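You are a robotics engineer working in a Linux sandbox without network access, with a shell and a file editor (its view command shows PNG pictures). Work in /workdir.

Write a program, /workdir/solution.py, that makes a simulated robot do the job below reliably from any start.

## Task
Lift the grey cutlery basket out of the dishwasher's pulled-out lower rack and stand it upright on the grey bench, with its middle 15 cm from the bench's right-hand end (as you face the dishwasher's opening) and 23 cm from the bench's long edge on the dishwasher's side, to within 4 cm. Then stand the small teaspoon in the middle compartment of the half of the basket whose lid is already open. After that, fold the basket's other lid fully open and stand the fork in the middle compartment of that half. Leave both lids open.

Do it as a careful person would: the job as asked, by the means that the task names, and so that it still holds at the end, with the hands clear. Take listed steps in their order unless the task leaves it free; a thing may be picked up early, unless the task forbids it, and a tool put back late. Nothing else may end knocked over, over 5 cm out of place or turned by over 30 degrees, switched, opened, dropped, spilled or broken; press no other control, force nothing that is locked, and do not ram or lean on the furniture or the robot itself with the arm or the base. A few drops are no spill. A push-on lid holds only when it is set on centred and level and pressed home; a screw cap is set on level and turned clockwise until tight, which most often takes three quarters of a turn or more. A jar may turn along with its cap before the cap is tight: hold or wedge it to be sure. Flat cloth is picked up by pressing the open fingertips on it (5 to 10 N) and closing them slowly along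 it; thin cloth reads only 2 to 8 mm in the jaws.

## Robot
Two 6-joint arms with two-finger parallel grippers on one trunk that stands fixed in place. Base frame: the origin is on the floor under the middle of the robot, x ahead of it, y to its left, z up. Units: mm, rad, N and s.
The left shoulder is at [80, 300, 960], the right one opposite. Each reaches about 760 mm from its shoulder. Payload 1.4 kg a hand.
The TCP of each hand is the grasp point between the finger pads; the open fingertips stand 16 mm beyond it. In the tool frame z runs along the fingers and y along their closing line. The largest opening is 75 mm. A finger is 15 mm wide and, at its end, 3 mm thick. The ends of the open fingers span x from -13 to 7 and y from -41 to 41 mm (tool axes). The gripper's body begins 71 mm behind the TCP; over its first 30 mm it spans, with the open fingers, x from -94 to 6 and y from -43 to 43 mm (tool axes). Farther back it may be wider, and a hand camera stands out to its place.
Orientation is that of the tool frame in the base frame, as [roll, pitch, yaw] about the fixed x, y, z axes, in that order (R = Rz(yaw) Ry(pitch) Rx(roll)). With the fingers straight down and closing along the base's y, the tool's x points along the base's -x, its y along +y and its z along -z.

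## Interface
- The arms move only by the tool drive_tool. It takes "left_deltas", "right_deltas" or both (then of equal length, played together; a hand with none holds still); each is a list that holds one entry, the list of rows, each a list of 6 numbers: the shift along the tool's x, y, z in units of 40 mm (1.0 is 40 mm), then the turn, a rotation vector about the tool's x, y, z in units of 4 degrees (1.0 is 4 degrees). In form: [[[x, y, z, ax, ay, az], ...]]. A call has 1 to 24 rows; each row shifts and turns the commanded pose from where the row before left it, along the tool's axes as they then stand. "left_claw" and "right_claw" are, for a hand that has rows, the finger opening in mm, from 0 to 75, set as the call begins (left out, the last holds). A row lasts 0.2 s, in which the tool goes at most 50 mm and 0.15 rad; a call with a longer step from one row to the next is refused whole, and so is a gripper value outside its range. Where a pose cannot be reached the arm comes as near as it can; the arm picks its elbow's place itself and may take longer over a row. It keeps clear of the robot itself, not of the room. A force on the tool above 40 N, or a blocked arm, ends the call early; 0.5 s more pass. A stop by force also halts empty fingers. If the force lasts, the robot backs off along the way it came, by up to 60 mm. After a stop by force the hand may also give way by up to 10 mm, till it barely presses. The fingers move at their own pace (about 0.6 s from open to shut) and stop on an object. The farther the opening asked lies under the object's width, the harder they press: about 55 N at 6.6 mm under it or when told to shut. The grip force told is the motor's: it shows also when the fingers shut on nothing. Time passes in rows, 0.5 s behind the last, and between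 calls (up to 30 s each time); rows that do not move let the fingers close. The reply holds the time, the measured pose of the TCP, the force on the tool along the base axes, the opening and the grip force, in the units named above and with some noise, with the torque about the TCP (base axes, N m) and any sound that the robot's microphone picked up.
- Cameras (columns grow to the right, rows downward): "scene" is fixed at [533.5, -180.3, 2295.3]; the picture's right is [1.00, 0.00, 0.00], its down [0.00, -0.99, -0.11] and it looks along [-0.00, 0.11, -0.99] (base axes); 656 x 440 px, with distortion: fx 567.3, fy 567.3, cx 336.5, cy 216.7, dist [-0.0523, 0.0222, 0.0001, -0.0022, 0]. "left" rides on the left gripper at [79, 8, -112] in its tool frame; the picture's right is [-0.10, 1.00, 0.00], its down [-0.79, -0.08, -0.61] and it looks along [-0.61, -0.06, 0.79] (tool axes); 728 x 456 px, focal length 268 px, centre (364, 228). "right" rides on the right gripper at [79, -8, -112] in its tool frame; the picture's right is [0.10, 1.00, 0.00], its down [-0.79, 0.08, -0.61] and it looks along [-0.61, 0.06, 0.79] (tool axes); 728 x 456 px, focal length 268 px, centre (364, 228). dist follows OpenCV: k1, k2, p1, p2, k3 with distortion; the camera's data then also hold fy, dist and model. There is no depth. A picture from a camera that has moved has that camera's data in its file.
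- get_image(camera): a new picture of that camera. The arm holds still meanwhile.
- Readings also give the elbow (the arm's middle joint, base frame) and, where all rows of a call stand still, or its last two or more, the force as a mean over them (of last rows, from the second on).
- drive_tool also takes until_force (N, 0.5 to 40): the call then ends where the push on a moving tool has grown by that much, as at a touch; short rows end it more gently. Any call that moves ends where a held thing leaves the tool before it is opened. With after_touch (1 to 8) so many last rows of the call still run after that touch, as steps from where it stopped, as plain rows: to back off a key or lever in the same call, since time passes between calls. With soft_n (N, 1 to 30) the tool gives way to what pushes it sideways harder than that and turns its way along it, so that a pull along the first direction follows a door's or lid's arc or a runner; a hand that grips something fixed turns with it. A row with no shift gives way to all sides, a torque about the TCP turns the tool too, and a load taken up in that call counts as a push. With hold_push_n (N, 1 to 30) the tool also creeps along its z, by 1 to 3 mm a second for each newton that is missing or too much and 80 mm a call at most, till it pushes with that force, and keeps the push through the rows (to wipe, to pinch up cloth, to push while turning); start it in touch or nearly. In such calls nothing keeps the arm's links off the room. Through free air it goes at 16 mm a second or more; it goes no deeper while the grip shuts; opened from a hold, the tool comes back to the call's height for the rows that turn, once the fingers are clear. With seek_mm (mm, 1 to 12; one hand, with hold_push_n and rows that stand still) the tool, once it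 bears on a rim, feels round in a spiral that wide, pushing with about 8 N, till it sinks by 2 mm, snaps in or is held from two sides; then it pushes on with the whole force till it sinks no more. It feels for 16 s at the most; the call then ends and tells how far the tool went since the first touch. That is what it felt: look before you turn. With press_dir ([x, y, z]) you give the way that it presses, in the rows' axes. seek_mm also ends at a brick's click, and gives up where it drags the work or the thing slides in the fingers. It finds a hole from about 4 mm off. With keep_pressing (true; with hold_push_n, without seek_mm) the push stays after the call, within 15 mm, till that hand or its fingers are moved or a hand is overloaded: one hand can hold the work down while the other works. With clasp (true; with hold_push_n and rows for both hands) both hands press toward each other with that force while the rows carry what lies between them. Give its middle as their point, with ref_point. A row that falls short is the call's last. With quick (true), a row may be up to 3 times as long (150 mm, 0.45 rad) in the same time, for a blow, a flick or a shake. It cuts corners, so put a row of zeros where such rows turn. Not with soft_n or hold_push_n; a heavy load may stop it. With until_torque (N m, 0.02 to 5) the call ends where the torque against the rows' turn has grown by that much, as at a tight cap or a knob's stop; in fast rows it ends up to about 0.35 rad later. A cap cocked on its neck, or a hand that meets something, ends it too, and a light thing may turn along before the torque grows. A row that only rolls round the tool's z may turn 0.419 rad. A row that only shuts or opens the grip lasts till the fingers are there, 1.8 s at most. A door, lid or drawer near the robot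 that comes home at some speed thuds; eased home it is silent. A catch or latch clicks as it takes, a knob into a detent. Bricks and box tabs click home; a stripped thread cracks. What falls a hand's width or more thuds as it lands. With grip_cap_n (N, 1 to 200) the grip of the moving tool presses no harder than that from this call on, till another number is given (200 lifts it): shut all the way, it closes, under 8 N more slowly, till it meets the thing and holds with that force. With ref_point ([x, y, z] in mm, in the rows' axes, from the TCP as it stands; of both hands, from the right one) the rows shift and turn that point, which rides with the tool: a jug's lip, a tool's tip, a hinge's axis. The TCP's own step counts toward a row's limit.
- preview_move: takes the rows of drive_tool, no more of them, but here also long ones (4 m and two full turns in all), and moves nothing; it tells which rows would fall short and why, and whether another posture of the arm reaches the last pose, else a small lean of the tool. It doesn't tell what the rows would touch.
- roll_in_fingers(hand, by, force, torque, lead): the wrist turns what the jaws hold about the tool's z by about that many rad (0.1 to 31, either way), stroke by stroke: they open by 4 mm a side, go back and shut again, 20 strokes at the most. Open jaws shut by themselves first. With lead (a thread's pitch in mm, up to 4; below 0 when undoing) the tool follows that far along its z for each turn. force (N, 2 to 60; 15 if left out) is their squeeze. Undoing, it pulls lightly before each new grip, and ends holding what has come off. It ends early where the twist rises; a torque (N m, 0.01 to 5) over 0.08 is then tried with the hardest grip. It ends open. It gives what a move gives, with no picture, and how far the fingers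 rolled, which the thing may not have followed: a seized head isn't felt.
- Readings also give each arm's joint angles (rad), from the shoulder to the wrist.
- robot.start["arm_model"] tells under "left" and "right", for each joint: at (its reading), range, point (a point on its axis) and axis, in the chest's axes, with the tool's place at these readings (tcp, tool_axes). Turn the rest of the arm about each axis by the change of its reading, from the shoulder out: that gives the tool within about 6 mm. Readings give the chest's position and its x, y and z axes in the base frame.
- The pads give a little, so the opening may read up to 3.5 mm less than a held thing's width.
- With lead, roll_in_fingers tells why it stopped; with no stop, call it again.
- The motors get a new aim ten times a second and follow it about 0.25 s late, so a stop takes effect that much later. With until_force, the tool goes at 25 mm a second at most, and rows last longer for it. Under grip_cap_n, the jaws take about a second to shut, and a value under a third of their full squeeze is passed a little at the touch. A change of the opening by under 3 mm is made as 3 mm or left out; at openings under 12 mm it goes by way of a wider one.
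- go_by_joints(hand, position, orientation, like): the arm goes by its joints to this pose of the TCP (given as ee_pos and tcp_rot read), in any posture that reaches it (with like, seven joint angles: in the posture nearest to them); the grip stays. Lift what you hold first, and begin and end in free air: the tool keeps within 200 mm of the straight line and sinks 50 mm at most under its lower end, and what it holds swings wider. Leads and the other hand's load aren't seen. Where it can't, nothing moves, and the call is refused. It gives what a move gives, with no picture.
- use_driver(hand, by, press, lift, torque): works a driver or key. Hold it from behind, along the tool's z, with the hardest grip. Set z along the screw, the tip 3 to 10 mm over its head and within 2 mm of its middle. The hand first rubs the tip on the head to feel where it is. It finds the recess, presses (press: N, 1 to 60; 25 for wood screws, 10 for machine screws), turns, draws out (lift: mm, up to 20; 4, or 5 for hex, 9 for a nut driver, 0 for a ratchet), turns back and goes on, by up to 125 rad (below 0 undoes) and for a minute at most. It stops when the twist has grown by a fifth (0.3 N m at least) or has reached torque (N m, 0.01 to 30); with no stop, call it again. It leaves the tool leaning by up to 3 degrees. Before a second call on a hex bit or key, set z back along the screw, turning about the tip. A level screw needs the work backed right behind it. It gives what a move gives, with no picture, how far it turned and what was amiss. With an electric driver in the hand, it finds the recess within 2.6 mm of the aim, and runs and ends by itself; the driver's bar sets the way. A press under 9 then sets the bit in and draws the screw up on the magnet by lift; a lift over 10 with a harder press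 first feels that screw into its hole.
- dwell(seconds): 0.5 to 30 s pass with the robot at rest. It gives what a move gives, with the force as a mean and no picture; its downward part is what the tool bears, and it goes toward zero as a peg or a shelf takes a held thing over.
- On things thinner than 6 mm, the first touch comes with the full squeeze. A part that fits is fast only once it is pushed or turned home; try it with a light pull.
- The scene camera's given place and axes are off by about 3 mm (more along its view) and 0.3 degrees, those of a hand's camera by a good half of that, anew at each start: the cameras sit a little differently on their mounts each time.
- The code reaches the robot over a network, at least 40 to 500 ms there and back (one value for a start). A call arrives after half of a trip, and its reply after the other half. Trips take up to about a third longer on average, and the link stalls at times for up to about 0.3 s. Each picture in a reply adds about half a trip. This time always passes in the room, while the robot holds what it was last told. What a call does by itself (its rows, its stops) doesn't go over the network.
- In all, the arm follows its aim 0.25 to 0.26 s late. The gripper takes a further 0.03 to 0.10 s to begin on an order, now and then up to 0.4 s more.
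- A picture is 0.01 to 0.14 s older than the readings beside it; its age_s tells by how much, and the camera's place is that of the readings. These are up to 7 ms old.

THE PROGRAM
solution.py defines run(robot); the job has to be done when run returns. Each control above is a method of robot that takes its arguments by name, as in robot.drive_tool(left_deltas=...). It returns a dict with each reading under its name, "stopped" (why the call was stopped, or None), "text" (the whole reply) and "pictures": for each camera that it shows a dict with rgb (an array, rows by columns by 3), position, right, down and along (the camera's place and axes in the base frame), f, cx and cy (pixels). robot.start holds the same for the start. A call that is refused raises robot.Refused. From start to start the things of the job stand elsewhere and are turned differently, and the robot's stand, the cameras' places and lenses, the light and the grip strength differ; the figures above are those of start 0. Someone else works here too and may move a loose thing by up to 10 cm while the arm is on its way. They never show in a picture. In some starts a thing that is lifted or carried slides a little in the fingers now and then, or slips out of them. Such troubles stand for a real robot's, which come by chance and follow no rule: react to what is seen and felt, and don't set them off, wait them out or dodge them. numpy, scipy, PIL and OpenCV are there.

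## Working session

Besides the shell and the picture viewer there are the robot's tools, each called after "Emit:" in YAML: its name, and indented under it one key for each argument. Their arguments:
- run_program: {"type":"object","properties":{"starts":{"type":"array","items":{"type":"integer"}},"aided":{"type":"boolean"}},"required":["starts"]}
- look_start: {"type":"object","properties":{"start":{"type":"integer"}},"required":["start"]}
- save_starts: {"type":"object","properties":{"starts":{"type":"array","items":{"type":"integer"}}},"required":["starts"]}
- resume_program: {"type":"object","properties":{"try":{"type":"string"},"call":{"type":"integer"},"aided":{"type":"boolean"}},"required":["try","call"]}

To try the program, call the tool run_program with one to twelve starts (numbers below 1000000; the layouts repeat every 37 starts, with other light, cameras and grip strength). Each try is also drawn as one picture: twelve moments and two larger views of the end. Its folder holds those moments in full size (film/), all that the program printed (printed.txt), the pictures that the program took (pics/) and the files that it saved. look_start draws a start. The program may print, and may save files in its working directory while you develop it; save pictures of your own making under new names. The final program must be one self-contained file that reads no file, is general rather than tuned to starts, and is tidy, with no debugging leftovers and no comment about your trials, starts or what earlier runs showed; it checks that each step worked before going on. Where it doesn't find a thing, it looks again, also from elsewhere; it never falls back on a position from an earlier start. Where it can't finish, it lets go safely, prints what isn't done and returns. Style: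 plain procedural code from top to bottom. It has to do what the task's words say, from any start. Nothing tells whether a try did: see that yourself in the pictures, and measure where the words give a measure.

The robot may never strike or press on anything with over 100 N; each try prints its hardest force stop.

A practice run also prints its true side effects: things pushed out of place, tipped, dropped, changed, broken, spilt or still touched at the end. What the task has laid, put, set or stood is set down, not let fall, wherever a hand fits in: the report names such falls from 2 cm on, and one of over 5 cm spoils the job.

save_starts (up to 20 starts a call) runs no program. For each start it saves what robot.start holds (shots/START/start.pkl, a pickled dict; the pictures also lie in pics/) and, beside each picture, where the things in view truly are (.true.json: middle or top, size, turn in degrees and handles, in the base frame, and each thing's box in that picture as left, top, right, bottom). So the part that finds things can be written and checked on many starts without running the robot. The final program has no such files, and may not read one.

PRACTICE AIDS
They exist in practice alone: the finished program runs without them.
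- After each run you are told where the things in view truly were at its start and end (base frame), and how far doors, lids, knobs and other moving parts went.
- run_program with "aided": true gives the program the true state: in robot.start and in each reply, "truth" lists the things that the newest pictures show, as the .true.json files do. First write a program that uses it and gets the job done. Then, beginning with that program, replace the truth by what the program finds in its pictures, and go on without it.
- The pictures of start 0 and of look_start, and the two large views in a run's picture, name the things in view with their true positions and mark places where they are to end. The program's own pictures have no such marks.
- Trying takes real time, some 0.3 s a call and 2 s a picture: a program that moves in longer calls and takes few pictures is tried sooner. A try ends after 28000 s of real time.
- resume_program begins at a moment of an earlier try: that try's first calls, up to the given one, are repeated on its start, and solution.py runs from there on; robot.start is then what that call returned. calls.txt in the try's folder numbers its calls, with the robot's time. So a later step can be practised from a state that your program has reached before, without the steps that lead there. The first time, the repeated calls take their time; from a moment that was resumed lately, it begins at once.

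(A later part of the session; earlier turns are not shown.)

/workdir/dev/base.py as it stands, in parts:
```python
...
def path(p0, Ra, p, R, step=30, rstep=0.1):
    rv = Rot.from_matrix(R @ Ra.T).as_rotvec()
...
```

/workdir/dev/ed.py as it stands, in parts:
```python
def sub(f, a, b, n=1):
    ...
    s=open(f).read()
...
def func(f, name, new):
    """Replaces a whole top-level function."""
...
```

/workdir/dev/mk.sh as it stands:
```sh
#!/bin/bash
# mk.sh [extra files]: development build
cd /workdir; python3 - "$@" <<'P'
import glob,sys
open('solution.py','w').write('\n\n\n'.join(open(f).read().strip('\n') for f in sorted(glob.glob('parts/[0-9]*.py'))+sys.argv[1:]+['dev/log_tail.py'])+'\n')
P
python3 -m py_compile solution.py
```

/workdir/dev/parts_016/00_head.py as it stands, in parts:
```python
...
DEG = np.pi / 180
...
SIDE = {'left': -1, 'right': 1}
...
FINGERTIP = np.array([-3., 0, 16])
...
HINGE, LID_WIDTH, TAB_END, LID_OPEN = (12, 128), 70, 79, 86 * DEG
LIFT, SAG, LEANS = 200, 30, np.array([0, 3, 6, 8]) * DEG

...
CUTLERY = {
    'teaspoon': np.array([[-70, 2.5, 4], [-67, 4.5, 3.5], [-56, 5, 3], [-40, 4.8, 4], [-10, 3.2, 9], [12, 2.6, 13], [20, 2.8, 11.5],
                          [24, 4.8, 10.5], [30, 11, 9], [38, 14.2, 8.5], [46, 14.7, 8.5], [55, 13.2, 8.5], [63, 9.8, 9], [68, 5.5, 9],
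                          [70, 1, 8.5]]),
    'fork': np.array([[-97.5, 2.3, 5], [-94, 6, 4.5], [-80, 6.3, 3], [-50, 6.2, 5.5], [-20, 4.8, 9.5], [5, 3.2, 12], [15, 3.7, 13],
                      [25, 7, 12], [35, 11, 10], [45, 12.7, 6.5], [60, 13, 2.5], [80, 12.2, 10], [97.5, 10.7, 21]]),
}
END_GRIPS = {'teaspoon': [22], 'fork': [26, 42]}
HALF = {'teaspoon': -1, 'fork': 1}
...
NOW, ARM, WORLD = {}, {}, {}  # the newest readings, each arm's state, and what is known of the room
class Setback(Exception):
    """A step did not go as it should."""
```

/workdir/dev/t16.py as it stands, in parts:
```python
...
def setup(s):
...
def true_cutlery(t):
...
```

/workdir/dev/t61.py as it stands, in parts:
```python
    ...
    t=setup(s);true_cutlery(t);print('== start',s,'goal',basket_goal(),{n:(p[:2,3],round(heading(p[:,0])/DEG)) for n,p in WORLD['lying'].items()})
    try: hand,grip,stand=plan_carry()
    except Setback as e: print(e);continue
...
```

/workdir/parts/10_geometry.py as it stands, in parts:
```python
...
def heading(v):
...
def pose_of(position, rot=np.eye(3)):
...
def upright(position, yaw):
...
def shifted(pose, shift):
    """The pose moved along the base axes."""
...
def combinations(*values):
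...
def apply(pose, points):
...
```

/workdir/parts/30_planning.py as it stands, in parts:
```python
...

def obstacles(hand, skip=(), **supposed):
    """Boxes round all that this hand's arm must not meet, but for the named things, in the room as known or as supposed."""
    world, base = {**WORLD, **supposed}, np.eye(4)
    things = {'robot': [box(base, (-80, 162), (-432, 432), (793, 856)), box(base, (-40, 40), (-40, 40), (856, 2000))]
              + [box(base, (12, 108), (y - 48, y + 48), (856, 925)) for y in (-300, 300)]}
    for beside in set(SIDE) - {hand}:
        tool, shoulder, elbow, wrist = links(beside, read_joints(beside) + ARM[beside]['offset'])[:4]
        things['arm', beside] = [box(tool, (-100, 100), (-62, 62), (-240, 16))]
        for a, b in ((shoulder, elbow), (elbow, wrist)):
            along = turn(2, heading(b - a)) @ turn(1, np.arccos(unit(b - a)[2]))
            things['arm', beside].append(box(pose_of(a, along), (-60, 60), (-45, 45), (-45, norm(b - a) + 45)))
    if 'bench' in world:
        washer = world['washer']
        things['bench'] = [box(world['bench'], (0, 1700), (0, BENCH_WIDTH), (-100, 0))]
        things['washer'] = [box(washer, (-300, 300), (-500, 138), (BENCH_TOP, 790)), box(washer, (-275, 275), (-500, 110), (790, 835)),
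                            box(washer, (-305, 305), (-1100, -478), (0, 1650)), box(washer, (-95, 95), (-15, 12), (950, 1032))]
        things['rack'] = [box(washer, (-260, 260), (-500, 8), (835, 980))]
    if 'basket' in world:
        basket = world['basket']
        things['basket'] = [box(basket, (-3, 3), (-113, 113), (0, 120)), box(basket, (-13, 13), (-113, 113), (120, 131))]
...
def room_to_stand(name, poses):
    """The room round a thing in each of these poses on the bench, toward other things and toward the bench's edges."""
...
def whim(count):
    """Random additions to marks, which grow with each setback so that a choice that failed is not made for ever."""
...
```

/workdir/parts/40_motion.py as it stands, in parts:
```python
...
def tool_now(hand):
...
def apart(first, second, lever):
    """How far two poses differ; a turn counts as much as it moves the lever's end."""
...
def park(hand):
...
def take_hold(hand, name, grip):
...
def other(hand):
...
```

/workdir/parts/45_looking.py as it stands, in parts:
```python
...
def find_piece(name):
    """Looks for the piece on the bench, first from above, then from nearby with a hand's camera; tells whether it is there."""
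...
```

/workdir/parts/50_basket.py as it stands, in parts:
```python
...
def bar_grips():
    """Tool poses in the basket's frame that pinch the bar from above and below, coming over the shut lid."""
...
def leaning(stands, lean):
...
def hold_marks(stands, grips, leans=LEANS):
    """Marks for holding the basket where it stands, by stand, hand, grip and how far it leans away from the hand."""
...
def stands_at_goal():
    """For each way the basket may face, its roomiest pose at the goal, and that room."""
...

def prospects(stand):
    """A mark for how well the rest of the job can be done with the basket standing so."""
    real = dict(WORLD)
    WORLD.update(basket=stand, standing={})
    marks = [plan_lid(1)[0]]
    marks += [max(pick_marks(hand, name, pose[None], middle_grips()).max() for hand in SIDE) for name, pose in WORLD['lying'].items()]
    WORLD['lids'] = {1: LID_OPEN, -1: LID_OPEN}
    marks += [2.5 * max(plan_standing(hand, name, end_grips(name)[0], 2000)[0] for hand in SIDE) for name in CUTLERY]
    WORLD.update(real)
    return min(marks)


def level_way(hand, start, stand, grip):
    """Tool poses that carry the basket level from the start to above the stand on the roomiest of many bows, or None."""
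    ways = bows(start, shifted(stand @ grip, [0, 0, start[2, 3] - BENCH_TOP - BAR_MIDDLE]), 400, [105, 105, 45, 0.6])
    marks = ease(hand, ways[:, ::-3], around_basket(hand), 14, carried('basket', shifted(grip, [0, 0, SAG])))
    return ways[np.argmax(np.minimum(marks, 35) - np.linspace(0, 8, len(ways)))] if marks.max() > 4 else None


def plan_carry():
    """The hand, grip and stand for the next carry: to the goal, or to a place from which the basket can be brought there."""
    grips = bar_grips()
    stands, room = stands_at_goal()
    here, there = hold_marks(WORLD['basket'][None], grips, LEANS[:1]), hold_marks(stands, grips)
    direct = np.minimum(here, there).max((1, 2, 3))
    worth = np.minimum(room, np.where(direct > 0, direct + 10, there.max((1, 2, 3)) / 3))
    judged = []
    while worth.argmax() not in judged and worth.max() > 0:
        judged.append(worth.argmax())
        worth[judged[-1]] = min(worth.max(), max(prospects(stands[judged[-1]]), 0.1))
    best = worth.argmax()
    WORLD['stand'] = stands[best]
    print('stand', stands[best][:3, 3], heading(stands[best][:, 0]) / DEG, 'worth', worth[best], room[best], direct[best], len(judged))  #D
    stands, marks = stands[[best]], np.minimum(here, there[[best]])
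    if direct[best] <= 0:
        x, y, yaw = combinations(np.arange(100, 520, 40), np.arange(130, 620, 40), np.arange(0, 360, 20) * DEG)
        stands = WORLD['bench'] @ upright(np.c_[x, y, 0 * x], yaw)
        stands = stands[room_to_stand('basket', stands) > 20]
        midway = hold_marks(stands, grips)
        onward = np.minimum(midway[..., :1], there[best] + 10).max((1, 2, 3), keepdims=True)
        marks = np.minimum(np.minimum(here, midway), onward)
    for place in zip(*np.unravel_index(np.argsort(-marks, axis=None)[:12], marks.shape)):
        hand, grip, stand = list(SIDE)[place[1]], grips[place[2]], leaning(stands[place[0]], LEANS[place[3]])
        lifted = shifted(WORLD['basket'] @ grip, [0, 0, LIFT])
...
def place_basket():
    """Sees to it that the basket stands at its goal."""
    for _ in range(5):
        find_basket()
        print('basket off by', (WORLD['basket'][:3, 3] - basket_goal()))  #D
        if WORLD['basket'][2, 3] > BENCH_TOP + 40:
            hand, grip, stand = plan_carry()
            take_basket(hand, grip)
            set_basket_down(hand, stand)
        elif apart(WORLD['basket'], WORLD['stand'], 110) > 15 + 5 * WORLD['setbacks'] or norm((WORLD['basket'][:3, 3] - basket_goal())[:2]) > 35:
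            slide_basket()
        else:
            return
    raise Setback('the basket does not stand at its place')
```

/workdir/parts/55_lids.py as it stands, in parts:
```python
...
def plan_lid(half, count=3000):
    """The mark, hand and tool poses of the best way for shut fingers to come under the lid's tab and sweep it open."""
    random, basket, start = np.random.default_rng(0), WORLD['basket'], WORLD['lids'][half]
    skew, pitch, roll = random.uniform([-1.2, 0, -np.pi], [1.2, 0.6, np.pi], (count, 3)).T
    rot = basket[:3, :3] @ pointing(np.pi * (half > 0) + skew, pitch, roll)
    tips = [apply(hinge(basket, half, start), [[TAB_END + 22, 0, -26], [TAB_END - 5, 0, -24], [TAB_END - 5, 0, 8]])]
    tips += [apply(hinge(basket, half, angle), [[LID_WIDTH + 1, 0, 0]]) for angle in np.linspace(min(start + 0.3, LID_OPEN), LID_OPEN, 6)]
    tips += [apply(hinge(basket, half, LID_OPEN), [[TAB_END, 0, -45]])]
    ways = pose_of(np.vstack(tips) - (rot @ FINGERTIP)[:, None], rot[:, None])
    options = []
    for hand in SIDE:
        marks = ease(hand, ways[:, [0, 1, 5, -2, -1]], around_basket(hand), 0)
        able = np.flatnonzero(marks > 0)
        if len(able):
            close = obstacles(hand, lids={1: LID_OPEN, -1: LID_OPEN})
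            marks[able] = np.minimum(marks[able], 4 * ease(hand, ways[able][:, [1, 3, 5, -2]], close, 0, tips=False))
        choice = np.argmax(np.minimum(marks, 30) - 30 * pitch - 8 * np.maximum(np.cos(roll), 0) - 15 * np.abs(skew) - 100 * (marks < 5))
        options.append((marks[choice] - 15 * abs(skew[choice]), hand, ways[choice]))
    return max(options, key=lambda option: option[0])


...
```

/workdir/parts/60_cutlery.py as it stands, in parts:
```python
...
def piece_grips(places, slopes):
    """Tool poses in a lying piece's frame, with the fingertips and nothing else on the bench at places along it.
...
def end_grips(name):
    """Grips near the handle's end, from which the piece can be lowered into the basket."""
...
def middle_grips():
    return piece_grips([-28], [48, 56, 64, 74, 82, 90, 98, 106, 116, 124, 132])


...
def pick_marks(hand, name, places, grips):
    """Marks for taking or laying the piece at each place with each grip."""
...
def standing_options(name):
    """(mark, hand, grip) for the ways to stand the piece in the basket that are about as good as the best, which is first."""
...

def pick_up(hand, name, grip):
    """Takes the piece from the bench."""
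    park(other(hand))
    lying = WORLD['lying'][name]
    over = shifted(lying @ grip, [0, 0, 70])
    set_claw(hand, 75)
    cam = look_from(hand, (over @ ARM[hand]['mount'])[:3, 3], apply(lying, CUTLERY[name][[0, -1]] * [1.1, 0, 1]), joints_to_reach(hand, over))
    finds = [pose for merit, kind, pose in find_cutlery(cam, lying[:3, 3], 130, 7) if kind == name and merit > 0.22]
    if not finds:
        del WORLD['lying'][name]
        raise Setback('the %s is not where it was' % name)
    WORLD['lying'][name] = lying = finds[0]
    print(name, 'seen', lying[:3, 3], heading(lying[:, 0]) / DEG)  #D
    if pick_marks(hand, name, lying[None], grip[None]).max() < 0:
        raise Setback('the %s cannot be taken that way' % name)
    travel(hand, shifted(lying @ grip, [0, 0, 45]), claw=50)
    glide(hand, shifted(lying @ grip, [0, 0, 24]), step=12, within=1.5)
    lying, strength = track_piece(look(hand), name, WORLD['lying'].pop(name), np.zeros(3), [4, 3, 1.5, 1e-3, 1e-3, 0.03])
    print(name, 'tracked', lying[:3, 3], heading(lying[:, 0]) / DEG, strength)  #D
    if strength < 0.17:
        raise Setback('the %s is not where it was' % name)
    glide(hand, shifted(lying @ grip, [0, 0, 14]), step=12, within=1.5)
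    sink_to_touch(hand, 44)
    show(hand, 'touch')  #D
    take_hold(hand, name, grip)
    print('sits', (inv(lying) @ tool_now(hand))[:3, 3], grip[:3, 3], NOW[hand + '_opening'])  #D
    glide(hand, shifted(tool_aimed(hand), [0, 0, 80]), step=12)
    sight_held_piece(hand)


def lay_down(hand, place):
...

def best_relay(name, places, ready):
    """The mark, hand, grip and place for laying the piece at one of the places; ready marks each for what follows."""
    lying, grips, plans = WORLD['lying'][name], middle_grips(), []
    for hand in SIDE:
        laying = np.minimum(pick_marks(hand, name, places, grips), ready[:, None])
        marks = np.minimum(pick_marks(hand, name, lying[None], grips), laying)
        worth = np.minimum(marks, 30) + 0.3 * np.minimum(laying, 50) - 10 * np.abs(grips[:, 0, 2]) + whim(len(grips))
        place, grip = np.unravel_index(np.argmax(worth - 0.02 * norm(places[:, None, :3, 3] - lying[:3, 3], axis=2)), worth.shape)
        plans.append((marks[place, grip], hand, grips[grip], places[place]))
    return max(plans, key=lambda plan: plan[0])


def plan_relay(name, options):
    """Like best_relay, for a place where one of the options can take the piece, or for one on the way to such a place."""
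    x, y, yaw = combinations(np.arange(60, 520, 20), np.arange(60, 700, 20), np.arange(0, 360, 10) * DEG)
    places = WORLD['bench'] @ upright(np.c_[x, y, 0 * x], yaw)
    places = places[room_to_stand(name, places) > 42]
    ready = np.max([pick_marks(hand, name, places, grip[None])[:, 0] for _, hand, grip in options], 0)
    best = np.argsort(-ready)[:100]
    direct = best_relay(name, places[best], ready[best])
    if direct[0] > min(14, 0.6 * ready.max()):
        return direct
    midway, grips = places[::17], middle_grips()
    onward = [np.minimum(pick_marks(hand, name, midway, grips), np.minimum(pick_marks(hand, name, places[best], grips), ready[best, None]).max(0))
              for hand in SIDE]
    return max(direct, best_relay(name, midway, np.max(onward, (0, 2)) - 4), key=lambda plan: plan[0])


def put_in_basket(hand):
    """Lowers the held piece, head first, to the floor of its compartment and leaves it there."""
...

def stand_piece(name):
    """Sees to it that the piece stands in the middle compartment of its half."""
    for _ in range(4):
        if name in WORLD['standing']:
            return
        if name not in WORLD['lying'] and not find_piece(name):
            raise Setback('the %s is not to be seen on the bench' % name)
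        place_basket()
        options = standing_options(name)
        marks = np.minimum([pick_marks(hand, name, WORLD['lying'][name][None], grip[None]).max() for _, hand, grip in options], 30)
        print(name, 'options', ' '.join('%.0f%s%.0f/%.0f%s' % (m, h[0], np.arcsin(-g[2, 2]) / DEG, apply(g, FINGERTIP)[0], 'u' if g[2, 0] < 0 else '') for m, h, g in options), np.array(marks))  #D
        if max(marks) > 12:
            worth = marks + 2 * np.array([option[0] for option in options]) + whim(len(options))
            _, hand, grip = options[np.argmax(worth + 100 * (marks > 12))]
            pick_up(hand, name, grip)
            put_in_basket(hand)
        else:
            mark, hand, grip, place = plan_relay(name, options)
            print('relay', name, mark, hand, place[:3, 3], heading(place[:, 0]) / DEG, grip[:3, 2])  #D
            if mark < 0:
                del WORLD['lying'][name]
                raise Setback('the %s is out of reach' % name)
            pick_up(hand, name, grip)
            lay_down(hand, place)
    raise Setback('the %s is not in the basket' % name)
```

```bash
cd /workdir && export OMP_NUM_THREADS=1 OPENBLAS_NUM_THREADS=1 && python3 - <<'E'
import sys;sys.path.insert(0,'dev')
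from ed import *
sub('00',"END_GRIPS = {'teaspoon': [22], 'fork': [26, 42]}","END_GRIPS, MIDDLE_GRIP = {'teaspoon': [22], 'fork': [26, 42]}, -28")
sub('30','''def obstacles(hand, skip=(), **supposed):
    """Boxes round all that this hand's arm must not meet, but for the named things, in the room as known or as supposed."""
    world, base = {**WORLD, **supposed}, np.eye(4)
''','''def supposing(changes, function, *args):
    """What the function would give if the room were so changed."""
    real = dict(WORLD)
    WORLD.update(changes)
    try:
        return function(*args)
    finally:
        WORLD.update(real)


def obstacles(hand, skip=()):
    """Boxes round all that this hand's arm must not meet, but for the named things."""
    base = np.eye(4)
''')
s=open('parts/30_planning.py').read().replace("world[","WORLD[").replace("in world:","in WORLD:");open('parts/30_planning.py','w').write(s)
sub('55',"close = obstacles(hand, lids={1: LID_OPEN, -1: LID_OPEN})","close = supposing({'lids': BOTH_OPEN}, obstacles, hand)")
sub('00',"LIFT, SAG, LEANS =","BOTH_OPEN = {1: LID_OPEN, -1: LID_OPEN}\nLIFT, SAG, LEANS =")
sub('60',"piece_grips([-28],","piece_grips([MIDDLE_GRIP],")
func('60','best_relay','''
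def taking_marks(hand, name):
    """For each middle grip, the best mark for taking the piece where it lies, and the skew at which the hand comes for it.

    The closing fingers turn the piece by that skew.
    """
    lying, angles = WORLD['lying'][name], np.arange(-45, 46, 15)
    skews = upright([MIDDLE_GRIP, 0, 0], angles * DEG) @ pose_of([-MIDDLE_GRIP, 0, 0])
    room = room_to_stand(name, lying @ skews)
    marks = np.minimum(pick_marks(hand, name, lying @ skews, middle_grips()), 40)
    marks -= (0.3 * np.abs(angles) + np.maximum(min(room[angles == 0][0], 5) - room, 0))[:, None]
    return marks.max(0), skews[marks.argmax(0)]


def best_relay(name, places, ready):
    """The mark, hand, grip, skew and place for laying the piece at one of the places; ready marks each for what follows."""
    lying, grips, plans = WORLD['lying'][name], middle_grips(), []
    for hand in SIDE:
        taking, skews = taking_marks(hand, name)
        laying = np.minimum(pick_marks(hand, name, places, grips), ready[:, None])
        marks = np.minimum(taking, laying)
        worth = np.minimum(marks, 30) + 0.3 * (np.minimum(laying, 50) + taking) - 10 * np.abs(grips[:, 0, 2]) + whim(len(grips))
        place, grip = np.unravel_index(np.argmax(worth - 0.02 * norm(places[:, None, :3, 3] - lying[:3, 3], axis=2)), worth.shape)
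        plans.append((marks[place, grip], hand, grips[grip], skews[grip], places[place]))
    return max(plans, key=lambda plan: plan[0])


def free_places(name, step, turn_step):
    """Poses on the bench with room for the piece."""
    x, y, yaw = combinations(np.arange(60, 480, step), np.arange(60, 700, step), np.arange(0, 360, turn_step) * DEG)
    places = WORLD['bench'] @ upright(np.c_[x, y, 0 * x], yaw)
    return places[room_to_stand(name, places) > 36]


def ready_marks(name, places, options):
    """Marks for taking the piece from each of the places in the way of one of the options."""
    return np.max([pick_marks(hand, name, places, grip[None])[:, 0] for _, hand, grip in options], 0)
''')
func('60','plan_relay','''
def plan_relay(name, places, ready):
    """Like best_relay; where no grip will do for that, for a place on the way."""
    direct = best_relay(name, places, ready)
    if direct[0] > min(14, 0.6 * ready.max()):
        return direct
    midway, grips = free_places(name, 50, 30), middle_grips()
    onward = [np.minimum(pick_marks(hand, name, midway, grips), np.minimum(pick_marks(hand, name, places, grips), ready[:, None]).max(0))
              for hand in SIDE]
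    return max(direct, best_relay(name, midway, np.max(onward, (0, 2)) - 4), key=lambda plan: plan[0])


def make_room(name):
    """Lays the piece elsewhere if the basket at its stand would be on it or make it hard to take."""
    later = {'basket': WORLD['stand'], 'lids': BOTH_OPEN, 'standing': {'teaspoon': -1} if name == 'fork' else {}}
    now = max(taking_marks(hand, name)[0].max() for hand in SIDE)
    then = max(supposing(later, taking_marks, hand, name)[0].max() for hand in SIDE)
    print('room for', name, now, then)  #D
    if then < min(now - 5, 18):
        places = supposing(later, free_places, name, 50, 30)
        ready = np.max([supposing(later, pick_marks, hand, name, places, middle_grips()) for hand in SIDE], (0, 2))
        mark, hand, grip, skew, place = best_relay(name, places, np.minimum(ready, room_to_stand(name, places)) - 10)
        print('early relay', name, mark, hand, place[:3, 3], heading(place[:, 0]) / DEG, grip[:3, 2], heading(skew[:, 0]) / DEG)  #D
        if mark > then:
            pick_up(hand, name, grip, skew)
            lay_down(hand, place)
''')
func('60','stand_piece','''
def stand_piece(name):
    """Sees to it that the piece stands in the middle compartment of its half."""
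    for _ in range(4):
        if name in WORLD['standing']:
            return
        if name not in WORLD['lying'] and not find_piece(name):
            raise Setback('the %s is not to be seen on the bench' % name)
        place_basket()
        options, places = standing_options(name), free_places(name, 15, 5)
        ready = ready_marks(name, places, options)
        marks = np.minimum([ready_marks(name, WORLD['lying'][name][None], [option])[0] for option in options], 30)
        print(name, 'options', ' '.join('%.0f%s%.0f/%.0f%s' % (m, h[0], np.arcsin(-g[2, 2]) / DEG, apply(g, FINGERTIP)[0], 'u' if g[2, 0] < 0 else '') for m, h, g in options), np.array(marks), ready.max())  #D
        enough = np.clip(0.4 * ready.max(), 2, 12)
        if max(marks) > enough:
            worth = marks + 2 * np.array([option[0] for option in options]) + whim(len(options))
            _, hand, grip = options[np.argmax(worth + 100 * (marks > enough))]
            pick_up(hand, name, grip)
            put_in_basket(hand)
        else:
            best = np.argsort(-ready)[:150]
            mark, hand, grip, skew, place = plan_relay(name, places[best], ready[best])
            print('relay', name, mark, hand, place[:3, 3], heading(place[:, 0]) / DEG, grip[:3, 2], heading(skew[:, 0]) / DEG)  #D
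            if mark < 0:
                del WORLD['lying'][name]
                raise Setback('the %s is out of reach' % name)
            pick_up(hand, name, grip, skew)
            lay_down(hand, place)
    raise Setback('the %s is not in the basket' % name)
''')
sub('60','''def pick_up(hand, name, grip):
    """Takes the piece from the bench."""
    park(other(hand))
    lying = WORLD['lying'][name]
    over = shifted(lying @ grip, [0, 0, 70])''','''def pick_up(hand, name, hold, skew=np.eye(4)):
    """Takes the piece from the bench."""
    park(other(hand))
    lying, grip = WORLD['lying'][name], skew @ hold
    over = shifted(lying @ grip, [0, 0, 70])''')
sub('60',"    take_hold(hand, name, grip)\n    print('sits', (inv(lying) @ tool_now(hand))[:3, 3], grip[:3, 3]","    take_hold(hand, name, hold)\n    print('sits', (inv(lying) @ tool_now(hand))[:3, 3], grip[:3, 3]")
func('50','prospects','''
def prospects(stand):
    """A mark for how well the rest of the job can be done with the basket standing so."""
    shut, opened = {'basket': stand}, {'basket': stand, 'lids': BOTH_OPEN}
    standing = [max(supposing(opened, plan_standing, hand, name, end_grips(name)[0], 2000)[0] for hand in SIDE) for name in CUTLERY]
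    return min(supposing(shut, plan_lid, 1)[0], 2.5 * min(standing))


def plan_stand():
    """The basket's pose at the goal that leaves the most room for setting it down and for the rest of the job."""
    grips = bar_grips()
    stands, room = stands_at_goal()
    here, there = hold_marks(WORLD['basket'][None], grips, LEANS[:1]), hold_marks(stands, grips)
    worth = np.minimum(room, np.maximum(np.minimum(here, there).max((1, 2, 3)), 0) + 10)
    judged = []
    while worth.argmax() not in judged:
        judged.append(worth.argmax())
        worth[judged[-1]] = min(worth.max(), prospects(stands[judged[-1]]))
    print('stand', stands[worth.argmax()][:3, 3], heading(stands[worth.argmax()][:, 0]) / DEG, 'worth', worth.max(), room[worth.argmax()], len(judged))  #D
    return stands[worth.argmax()]
''')
func('50','plan_carry','''
def plan_carry():
    """The hand, the grip and the basket's pose for setting it down: at its stand, or where it can be slid there."""
    grips = bar_grips()
    here = hold_marks(WORLD['basket'][None], grips, LEANS[:1])
    x, y, yaw = combinations(np.arange(100, 520, 40), np.arange(130, 620, 40), np.arange(0, 360, 20) * DEG)
    others = WORLD['bench'] @ upright(np.c_[x, y, 0 * x], yaw)
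    for stands in (WORLD['stand'][None], others[room_to_stand('basket', others) > 20]):
        marks = np.minimum(here, hold_marks(stands, grips))
        worth = marks - np.array([apart(stand, WORLD['stand'], 150) / 10 for stand in stands])[:, None, None, None] - 1000 * (marks < 0)
        for place in zip(*np.unravel_index(np.argsort(-worth, axis=None)[:12], marks.shape)):
            hand, grip, stand = list(SIDE)[place[1]], grips[place[2]], leaning(stands[place[0]], LEANS[place[3]])
            if marks[place] > 0 and level_way(hand, shifted(WORLD['basket'] @ grip, [0, 0, LIFT]), stand, grip) is not None:
                print('carry', hand, grip[:3, 2] * 57, grip[2, 1], LEANS[place[3]] / DEG, stand[:3, 3], heading(stand[:, 0]) / DEG, marks[place])  #D
                return hand, grip, stand
    raise Setback('there is no way to bring the basket to its place')
''')
sub('50','''            hand, grip, stand = plan_carry()
''','''            WORLD['stand'] = supposing({'lying': {}}, plan_stand)
            for name in list(WORLD['lying']):
                make_room(name)
            hand, grip, stand = plan_carry()
''')
E
cat > dev/t35.py <<'E'
from t16 import *
def pick_up(*a): pass
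import t16,load
def _lay(hand,place): WORLD['lying'][_lay.name]=place
def _pick(hand,name,hold,skew=None): _lay.name=name
def _put(hand): WORLD['standing'][_lay.name]=HALF[_lay.name];WORLD['lying'].pop(_lay.name);print('  in by',hand)
G=make_room.__globals__;G.update(pick_up=_pick,lay_down=_lay,put_in_basket=_put,place_basket=lambda:None)
for s in map(int,sys.argv[1:]):
    t=setup(s);true_cutlery(t);t0=time.time();print('== start',s)
    try:
        WORLD['stand']=supposing({'lying':{}},plan_stand)
        for n in list(WORLD['lying']): make_room(n)
        hand,grip,stand=plan_carry()
        WORLD['basket']=WORLD['stand'];print(' time %.1f'%(time.time()-t0),'lid %.1f %s'%plan_lid(1)[:2])
        stand_piece('teaspoon');WORLD['lids'][1]=LID_OPEN;stand_piece('fork');print(' time %.1f'%(time.time()-t0))
    except Setback as e: print('SETBACK',e)
E
dev/mk.sh; (python3 dev/t35.py 0 5 8 13 17 30 > /tmp/a.txt 2>&1 &  python3 dev/t35.py 12 16 25 29 22 23 > /tmp/b.txt 2>&1; wait); cat /tmp/a.txt /tmp/b.txt | sed 's/  */ /g;s/\(\.[0-9]\)[0-9]*/\1/g' | cut -c1-170
```

```text
== start 0
stand [332.6 -33. 710. ] -104.9 worth 21.5 21.5 5
room for teaspoon 40.0 40.0
room for fork 17.7 17.7
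carry right [-56.8 -5. 0. ] 1.0 6.0 [332.6 -33. 710. ] -104.9 22.5
 time 3.6 lid 47.6 right
teaspoon options 10l56/-48 10l64/-48 [30. 26.2] 99.4
 in by left
fork options 13r56/-72 13r56/-56 13r64/-56 13r64/-72 10r74/-56 [-191.4 -192.8 -191.9 -190.6 -192. ] 28.1
relay fork 14.0 left [409.1 218.1 710. ] 0.0 [-0.4 0. -0.9] 0.0
fork options 13r56/-72 13r56/-56 13r64/-56 13r64/-72 10r74/-56 [ 7.6 16.6 -205.2 -17. -205.2] 28.1
 in by right
 time 24.3
== start 5
stand [318.7 -76.6 710. ] -95.0 worth 23.1 23.1 8
room for teaspoon 39.1 39.1
room for fork 40.0 40.0
carry right [-56.8 5. 0. ] 1.0 6.0 [318.7 -76.6 710. ] -95.0 22.8
 time 4.7 lid 29.5 right
teaspoon options 10l56/-48 10l64/-48 [-205.2 -205.2] 85.3
relay teaspoon 31.0 left [524.3 223.1 710. ] -90.1 [-0.1 0. -1. ] 29.9
teaspoon options 10l56/-48 10l64/-48 [30. 30.] 85.3
 in by left
fork options 13r56/-56 12r74/-56 12r56/-72 12r64/-72 12r64/-56 [-205.2 -205.2 -205.2 -205.2 -205.2] 40.8
relay fork 33.1 left [374.1 118.3 710. ] -5.1 [-0.1 0. -1. ] 0.0
fork options 13r56/-56 12r74/-56 12r56/-72 12r64/-72 12r64/-56 [ -8.9 30. -24.8 -5.8 10.1] 40.8
 in by right
 time 36.5
== start 8
stand [331.6 -28.1 710. ] -105.1 worth 22.3 24.0 7
room for teaspoon 20.1 20.1
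room for fork 40.0 -4.7
early relay fork 40.0 left [344.4 187.9 710. ] -60.1 [-0.1 0. -1. ] 0.0
carry right [-56.8 -5. 0. ] 1.0 6.0 [331.6 -28.1 710. ] -105.1 22.5
 time 5.3 lid 29.1 right
teaspoon options 10l56/-48 10l64/-48 [-115.7 -114.4] 98.4
relay teaspoon 20.1 left [514.6 252.3 710. ] -75.2 [ 0. 0. -1.] 45.0
teaspoon options 10l56/-48 10l64/-48 [30. 30.] 98.4
 in by left
fork options 13r56/-72 13r56/-56 13r64/-56 13r64/-72 12r74/-56 [-205.2 -205.2 -205.2 -205.2 -205.2] 25.1
relay fork 25.1 left [424.4 192.6 710. ] -5.1 [ 0. 0. -1.] 29.9
fork options 13r56/-72 13r56/-56 13r64/-56 13r64/-72 12r74/-56 [ 19.3 25.1 -205.2 -10. -205.2] 25.1
 in by right
 time 29.8
== start 13
stand [336.7 -87.5 710. ] -104.9 worth 22.3 24.0 7
room for teaspoon 35.5 35.5
room for fork 40.0 40.0
carry right [-57. 0. 0.] 1.0 6.0 [336.7 -87.5 710. ] -104.9 23.0
 time 3.5 lid 32.7 right
teaspoon options 10l56/-48 10l64/-48 [-205.2 -205.2] 102.1
relay teaspoon 35.5 left [473.1 253.8 710. ] -74.9 [-0.4 0. -0.9] 14.9
teaspoon options 10l56/-48 10l64/-48 [30. 30.] 102.1
 in by left
fork options 13r56/-72 13r56/-56 13r64/-56 13r64/-72 12r74/-56 [-205.2 -205.2 -205.2 -205.2 -205.2] 42.5
relay fork 37.3 left [293.1 238.4 710. ] 125.1 [ 0. 0. -1.] 0.0
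fork options 13r56/-72 13r56/-56 13r64/-56 13r64/-72 12r74/-56 [25.8 28. 30. 30. 27.7] 42.5
 in by right
 time 28.9
== start 17
stand [324.1 -36.4 710. ] -94.7 worth 23.7 23.7 8
room for teaspoon 40.0 40.0
room for fork 24.0 10.5
early relay fork 24.0 left [293.6 233.5 710. ] 90.1 [-0.6 0. -0.8] 0.0
carry right [-57. 0. 0.] 1.0 3.0 [324.1 -36.4 710. ] -94.7 23.2
 time 4.4 lid 26.0 right
teaspoon options 10l56/-48 10l64/-48 [30. 30.] 97.4
 in by left
fork options 13r56/-72 13r56/-56 13r64/-56 13r64/-72 12r74/-56 [-114.1 -118.3 -116. -112. -116.5] 27.7
relay fork 27.5 left [423.7 188.8 710. ] -4.9 [-0.1 0. -1. ] 0.0
fork options 13r56/-72 13r56/-56 13r64/-56 13r64/-72 12r74/-56 [ 18.7 27.6 4.8 17.7 -205.2] 27.7
 in by right
 time 22.7
== start 30
stand [321.8 -33.2 710. ] -95.2 worth 23.2 23.2 8
room for teaspoon 9.3 9.3
room for fork 40.0 40.0
carry right [-57. 0. 0.] 1.0 6.0 [321.8 -33.2 710. ] -95.2 23.5
 time 5.1 lid 26.8 right
teaspoon options 10l56/-48 10l64/-48 [-54.1 -54.9] 84.4
relay teaspoon 9.3 left [573.6 220.2 710. ] -85.4 [ 0.7 0. -0.7] -14.9
teaspoon options 10l56/-48 10l64/-48 [30. 30.] 84.4
 in by left
fork options 13r56/-72 13r56/-56 13r64/-56 13r64/-72 12r74/-56 [-205.2 -205.2 -205.2 -205.2 -205.2] 27.7
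relay fork 27.7 left [423.4 191.2 710. ] -5.4 [ 0. 0. -1.] 0.0
fork options 13r56/-72 13r56/-56 13r64/-56 13r64/-72 12r74/-56 [ 18.9 27.8 -205.2 -2.5 -205.2] 27.7
 in by right
 time 31.2
== start 12
stand [378.7 -86.8 710. ] -104.9 worth 21.0 21.0 5
room for teaspoon 40.0 40.0
room for fork 40.0 40.0
carry right [-57. 0. 0.] 1.0 3.0 [378.7 -86.8 710. ] -104.9 23.0
 time 3.7 lid 28.2 right
teaspoon options 10l56/-48 10l64/-48 [-44.4 -54.1] 83.8
relay teaspoon 40.0 left [530.1 250.5 710. ] -89.9 [-0.4 0. -0.9] 0.0
teaspoon options 10l56/-48 10l64/-48 [30. 30.] 83.8
 in by left
fork options 13r56/-72 13r56/-56 13r64/-56 13r64/-72 10r74/-56 [-205.2 -205.2 -205.2 -205.2 -205.2] 49.8
relay fork 26.5 left [425.4 115.3 710. ] -14.9 [ 0. 0. -1.] 45.0
fork options 13r56/-72 13r56/-56 13r64/-56 13r64/-72 10r74/-56 [30. 30. 30. 30. 30.] 49.8
 in by right
 time 31.7
== start 16
stand [385. -84. 710.] -105.2 worth 21.4 21.4 5
room for teaspoon 40.0 40.0
room for fork 40.0 8.6
early relay fork 40.0 right [348.2 128.2 710. ] -60.3 [-0.3 0. -1. ] 0.0
carry right [-57. 0. 0.] 1.0 3.0 [385. -84. 710.] -105.2 22.9
 time 4.9 lid 27.4 right
teaspoon options 10l56/-48 10l64/-48 [-1.7 5.7] 99.7
relay teaspoon 40.0 left [464. 282.6 710. ] -70.2 [ 0. 0. -1.] 0.0
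teaspoon options 10l56/-48 10l64/-48 [30. 30.] 99.7
 in by left
fork options 13r56/-72 13r56/-56 13r64/-56 13r64/-72 12r74/-56 [-205.2 -205.2 -205.2 -205.2 -205.2] 51.2
relay fork 40.0 left [433.1 117.7 710. ] -15.2 [ 0.3 0. -1. ] 0.0
fork options 13r56/-72 13r56/-56 13r64/-56 13r64/-72 12r74/-56 [30. 30. 30. 30. 30.] 51.2
 in by right
 time 33.1
== start 25
stand [332.4 -25.9 710. ] -105.1 worth 22.3 23.0 6
room for teaspoon 40.0 40.0
room for fork 40.0 20.6
carry right [-56.8 -5. 0. ] 1.0 6.0 [332.4 -25.9 710. ] -105.1 22.3
 time 3.5 lid 30.7 right
teaspoon options 10l56/-48 10l64/-48 [-205.2 -205.2] 100.9
relay teaspoon 31.0 left [440.5 269.7 710. ] -75.2 [-0.3 0. -1. ] -29.9
teaspoon options 10l56/-48 10l64/-48 [30. 30.] 100.9
 in by left
fork options 13r56/-72 13r56/-56 13r64/-56 13r64/-72 12r74/-56 [-54.2 -54.2 -56.2 -56.2 -47.1] 20.2
relay fork 16.2 left [345.2 190.1 710. ] 29.8 [-0.6 0. -0.8] 45.0
fork options 13r56/-72 13r56/-56 13r64/-56 13r64/-72 12r74/-56 [-83.4 -88.7 -86.9 -81.9 -88.3] 20.2
relay fork 20.2 left [410.3 194.8 710. ] -5.1 [-0.1 0. -1. ] 0.0
fork options 13r56/-72 13r56/-56 13r64/-56 13r64/-72 12r74/-56 [ 11.4 20.3 -26.5 1.9 -205.2] 20.2
 in by right
 time 36.0
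== start 29
stand [329.2 -40.4 710. ] -104.9 worth 22.3 22.9 6
room for teaspoon 40.0 28.4
room for fork 40.0 40.0
carry right [-56.8 -5. 0. ] 1.0 6.0 [329.2 -40.4 710. ] -104.9 22.5
 time 3.9 lid 47.1 right
teaspoon options 10l56/-48 10l64/-48 [-32.2 -14.3] 78.4
relay teaspoon 18.9 left [315.8 150.6 710. ] -154.9 [ 0.1 0. -1. ] 29.9
teaspoon options 10l56/-48 10l64/-48 [26.4 30. ] 78.4
 in by left
fork options 13r56/-72 13r56/-56 13r64/-56 13r64/-72 12r74/-56 [-205.2 -205.2 -205.2 -205.2 -205.2] 28.3
relay fork 16.7 left [285.6 255.5 710. ] 125.1 [ 0. 0. -1.] 0.0
fork options 13r56/-72 13r56/-56 13r64/-56 13r64/-72 12r74/-56 [ 0.9 9.2 16.8 8.9 -5.4] 28.3
 in by right
 time 26.5
== start 22
stand [ 264.4 -287.4 710. ] 10.2 worth -2.9 3.5 10
room for teaspoon 40.0 40.0
room for fork 40.0 40.0
carry right [-53.6 19.5 0. ] -1.0 6.0 [ 588.6 -226.4 710. ] -104.7 21.1
 time 6.3 lid -5.1 left
teaspoon options -1r56/-48 [-205.2] 64.4
relay teaspoon 40.0 right [492.7 -74.7 710. ] -54.7 [-0.4 0. -0.9] 0.0
teaspoon options -1r56/-48 [30.] 64.4
 in by right
fork options 10l64/-56 [-205.2] 84.7
relay fork 39.3 right [375.9 -43.3 710. ] -134.8 [ 0. 0. -1.] 0.0
fork options 10l64/-56 [30.] 84.7
 in by left
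 time 30.0
== start 23
stand [ 259.7 -282.7 710. ] 10.1 worth -2.9 -1.4 4
room for teaspoon 40.0 40.0
room for fork 40.0 40.0
carry right [-43.7 -36.6 0. ] -1.0 8.0 [ 350.1 -227.1 710. ] 114.9 17.4
 time 2.7 lid 8.4 left
teaspoon options -3r64/-48 -3r48/-48u -4r56/-48 [-205.2 -205.2 -205.2] 85.8
relay teaspoon 40.0 right [ 541. -220.4 710. ] -75.1 [-0.3 0. -1. ] 0.0
teaspoon options -3r64/-48 -3r48/-48u -4r56/-48 [30. 30. 30.] 85.8
 in by right
fork options 10l64/-56 [-205.2] 85.6
relay fork 40.0 left [417.6 9.7 710. ] -125.1 [ 0. 0. -1.] 0.0
fork options 10l64/-56 [30.] 85.6
 in by left
 time 30.0
```

```bash
cd /workdir && export OMP_NUM_THREADS=1 OPENBLAS_NUM_THREADS=1 && python3 - <<'E'
import sys;sys.path.insert(0,'dev')
from ed import *
func('60','ready_marks','')
func('60','plan_relay','''
def ready_places(name, options):
    """The places from which one of the options takes the piece most easily, and their marks."""
    places = free_places(name, 15, 5)
    marks = np.max([pick_marks(hand, name, places, grip[None])[:, 0] for _, hand, grip in options[:3]], 0)
    best = np.argsort(-marks)[:150]
    return places[best], marks[best]


def plan_relay(name, places, ready):
    """Like best_relay; where no grip will do for that, for a place on the way."""
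    direct = best_relay(name, places, ready)
    if direct[0] > min(14, 0.6 * ready.max()):
        return direct
    midway, grips = free_places(name, 50, 30), middle_grips()
    onward = [np.minimum(pick_marks(hand, name, midway, grips), np.minimum(pick_marks(hand, name, places, grips), ready[:, None]).max(0))
              for hand in SIDE]
    return max(direct, best_relay(name, midway, np.max(onward, (0, 2)) - 4), key=lambda plan: plan[0])
''')
func('60','stand_piece','''
def stand_piece(name):
    """Sees to it that the piece stands in the middle compartment of its half."""
    relaid = False
    for _ in range(4):
        if name in WORLD['standing']:
            return
        if name not in WORLD['lying'] and not find_piece(name):
            raise Setback('the %s is not to be seen on the bench' % name)
        place_basket()
        options = standing_options(name)
        marks = np.minimum([pick_marks(hand, name, WORLD['lying'][name][None], grip[None]).max() for _, hand, grip in options], 30)
        print(name, 'options', ' '.join('%.0f%s%.0f/%.0f%s' % (m, h[0], np.arcsin(-g[2, 2]) / DEG, apply(g, FINGERTIP)[0], 'u' if g[2, 0] < 0 else '') for m, h, g in options), np.array(marks))  #D
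        able = marks > (3 if relaid else 12)
        if able.any():
            _, hand, grip = options[np.argmax(marks + 2 * np.array([option[0] for option in options]) + whim(len(options)) + 100 * able)]
            pick_up(hand, name, grip)
            put_in_basket(hand)
        else:
            mark, hand, grip, skew, place = plan_relay(name, *ready_places(name, options))
            print('relay', name, mark, hand, place[:3, 3], heading(place[:, 0]) / DEG, grip[:3, 2], heading(skew[:, 0]) / DEG)  #D
            if mark < 0:
                del WORLD['lying'][name]
                raise Setback('the %s is out of reach' % name)
            pick_up(hand, name, grip, skew)
            lay_down(hand, place)
            relaid = True
    raise Setback('the %s is not in the basket' % name)
''')
sub('60',"0.3 * np.abs(angles)","0.4 * np.abs(angles)")
E
dev/mk.sh; (python3 dev/t35.py 0 8 13 > /tmp/a.txt 2>&1 &  python3 dev/t35.py 12 16 25 > /tmp/b.txt 2>&1; wait); cat /tmp/a.txt /tmp/b.txt | sed 's/  */ /g;s/\(\.[0-9]\)[0-9]*/\1/g' | grep -v options | cut -c1-170; cat dev/log_tail.py
```

```text
== start 0
stand [332.6 -33. 710. ] -104.9 worth 21.5 21.5 5
room for teaspoon 40.0 40.0
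room for fork 17.7 17.7
carry right [-56.8 -5. 0. ] 1.0 6.0 [332.6 -33. 710. ] -104.9 22.5
 time 3.3 lid 47.6 right
 in by left
relay fork 14.0 left [409.1 218.1 710. ] 0.0 [-0.4 0. -0.9] 0.0
 in by right
 time 12.3
== start 8
stand [331.6 -28.1 710. ] -105.1 worth 22.3 24.0 7
room for teaspoon 16.1 16.1
room for fork 40.0 -4.8
early relay fork 40.0 left [344.4 187.9 710. ] -60.1 [-0.1 0. -1. ] 0.0
carry right [-56.8 -5. 0. ] 1.0 6.0 [331.6 -28.1 710. ] -105.1 22.5
 time 4.5 lid 29.1 right
relay teaspoon 16.1 left [514.6 252.3 710. ] -75.2 [ 0. 0. -1.] 29.9
 in by left
relay fork 25.1 left [424.4 192.6 710. ] -5.1 [ 0.3 0. -1. ] 0.0
 in by right
 time 18.5
== start 13
stand [336.7 -87.5 710. ] -104.9 worth 22.3 24.0 7
room for teaspoon 34.0 34.0
room for fork 40.0 40.0
carry right [-57. 0. 0.] 1.0 6.0 [336.7 -87.5 710. ] -104.9 23.0
 time 3.5 lid 32.7 right
relay teaspoon 34.0 left [473.1 253.8 710. ] -74.9 [-0.4 0. -0.9] 14.9
 in by left
relay fork 35.1 left [308.1 223.5 710. ] 125.1 [ 0. 0. -1.] 0.0
 in by right
 time 21.1
== start 12
stand [378.7 -86.8 710. ] -104.9 worth 21.0 21.0 5
room for teaspoon 40.0 40.0
room for fork 40.0 40.0
carry right [-57. 0. 0.] 1.0 3.0 [378.7 -86.8 710. ] -104.9 23.0
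 time 3.4 lid 28.2 right
relay teaspoon 40.0 left [530.1 250.5 710. ] -89.9 [-0.4 0. -0.9] 0.0
 in by left
relay fork 24.4 left [335.2 235.1 710. ] 120.0 [ 0. 0. -1.] 0.0
 in by right
 time 18.6
== start 16
stand [385. -84. 710.] -105.2 worth 21.4 21.4 5
room for teaspoon 40.0 40.0
room for fork 40.0 8.6
early relay fork 40.0 right [348.2 128.2 710. ] -60.3 [-0.3 0. -1. ] 0.0
carry right [-57. 0. 0.] 1.0 3.0 [385. -84. 710.] -105.2 22.9
 time 4.0 lid 27.4 right
relay teaspoon 40.0 left [464. 282.6 710. ] -70.2 [ 0. 0. -1.] 0.0
 in by left
relay fork 40.0 left [433.1 117.7 710. ] -15.2 [ 0.3 0. -1. ] 0.0
 in by right
 time 21.6
== start 25
stand [332.4 -25.9 710. ] -105.1 worth 22.3 23.0 6
room for teaspoon 40.0 40.0
room for fork 40.0 16.1
early relay fork 38.4 left [295.4 240.2 710. ] 89.8 [-0.4 0. -0.9] 0.0
carry right [-56.8 -5. 0. ] 1.0 6.0 [332.4 -25.9 710. ] -105.1 22.3
 time 3.5 lid 30.7 right
relay teaspoon 40.0 left [440.5 269.7 710. ] -95.1 [-0.7 0. -0.7] 0.0
 in by left
relay fork 20.2 left [410.3 194.8 710. ] -5.1 [-0.3 0. -1. ] 0.0
 in by right
 time 17.4


# ---- development only
import pickle as _pickle, traceback as _tb
np.set_printoptions(precision=1, suppress=True, linewidth=170)
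_LOG = []
class _Spy:
    def __init__(s, robot): s.r = robot; s.start = robot.start; s.Refused = robot.Refused; s.n = 0
    def __getattr__(s, name):
        def call(**k):
            r = getattr(s.r, name)(**k); s.n += 1
            import copy, sys
            f = sys._getframe(1); where = []
            while f and f.f_code.co_name != 'run': where.append(f.f_code.co_name); f = f.f_back
            _LOG.append(dict(n=s.n, call=name, args=k, reply=r, now={a: b for a, b in NOW.items() if a not in ('pictures', 'truth')}, arm=copy.deepcopy(ARM), world=copy.deepcopy({a: b for a, b in WORLD.items() if a != 'robot'}), where=where[::-1]))
            return r
        return call
def show(hand, tag=''):
    T, A = tool_now(hand), tool_aimed(hand)
    print(len(_LOG), tag, hand[0], 't', NOW['t'], 'p', T[:3, 3], 'err', T[:3, 3] - A[:3, 3], spin_vector(T[:3, :3] @ A[:3, :3].T) / DEG, 'F', NOW[hand + '_force'], 'open', NOW[hand + '_opening'])
_SEEN = []
def _note(trouble):
    print('   at call', len(_LOG), 't', NOW['t'], [f.name for f in _tb.extract_tb(trouble.__traceback__)][1:])
    _SEEN.append(str(trouble)[:32])
    if not isinstance(trouble, (Setback, WORLD['robot'].Refused)) or _SEEN.count(_SEEN[-1]) >= 5: raise trouble
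_run = run
def run(robot):
    try: _run(_Spy(robot))
    except Exception: print(_tb.format_exc())
    finally: _pickle.dump((robot.start, _LOG), open('log.pkl', 'wb'))
```

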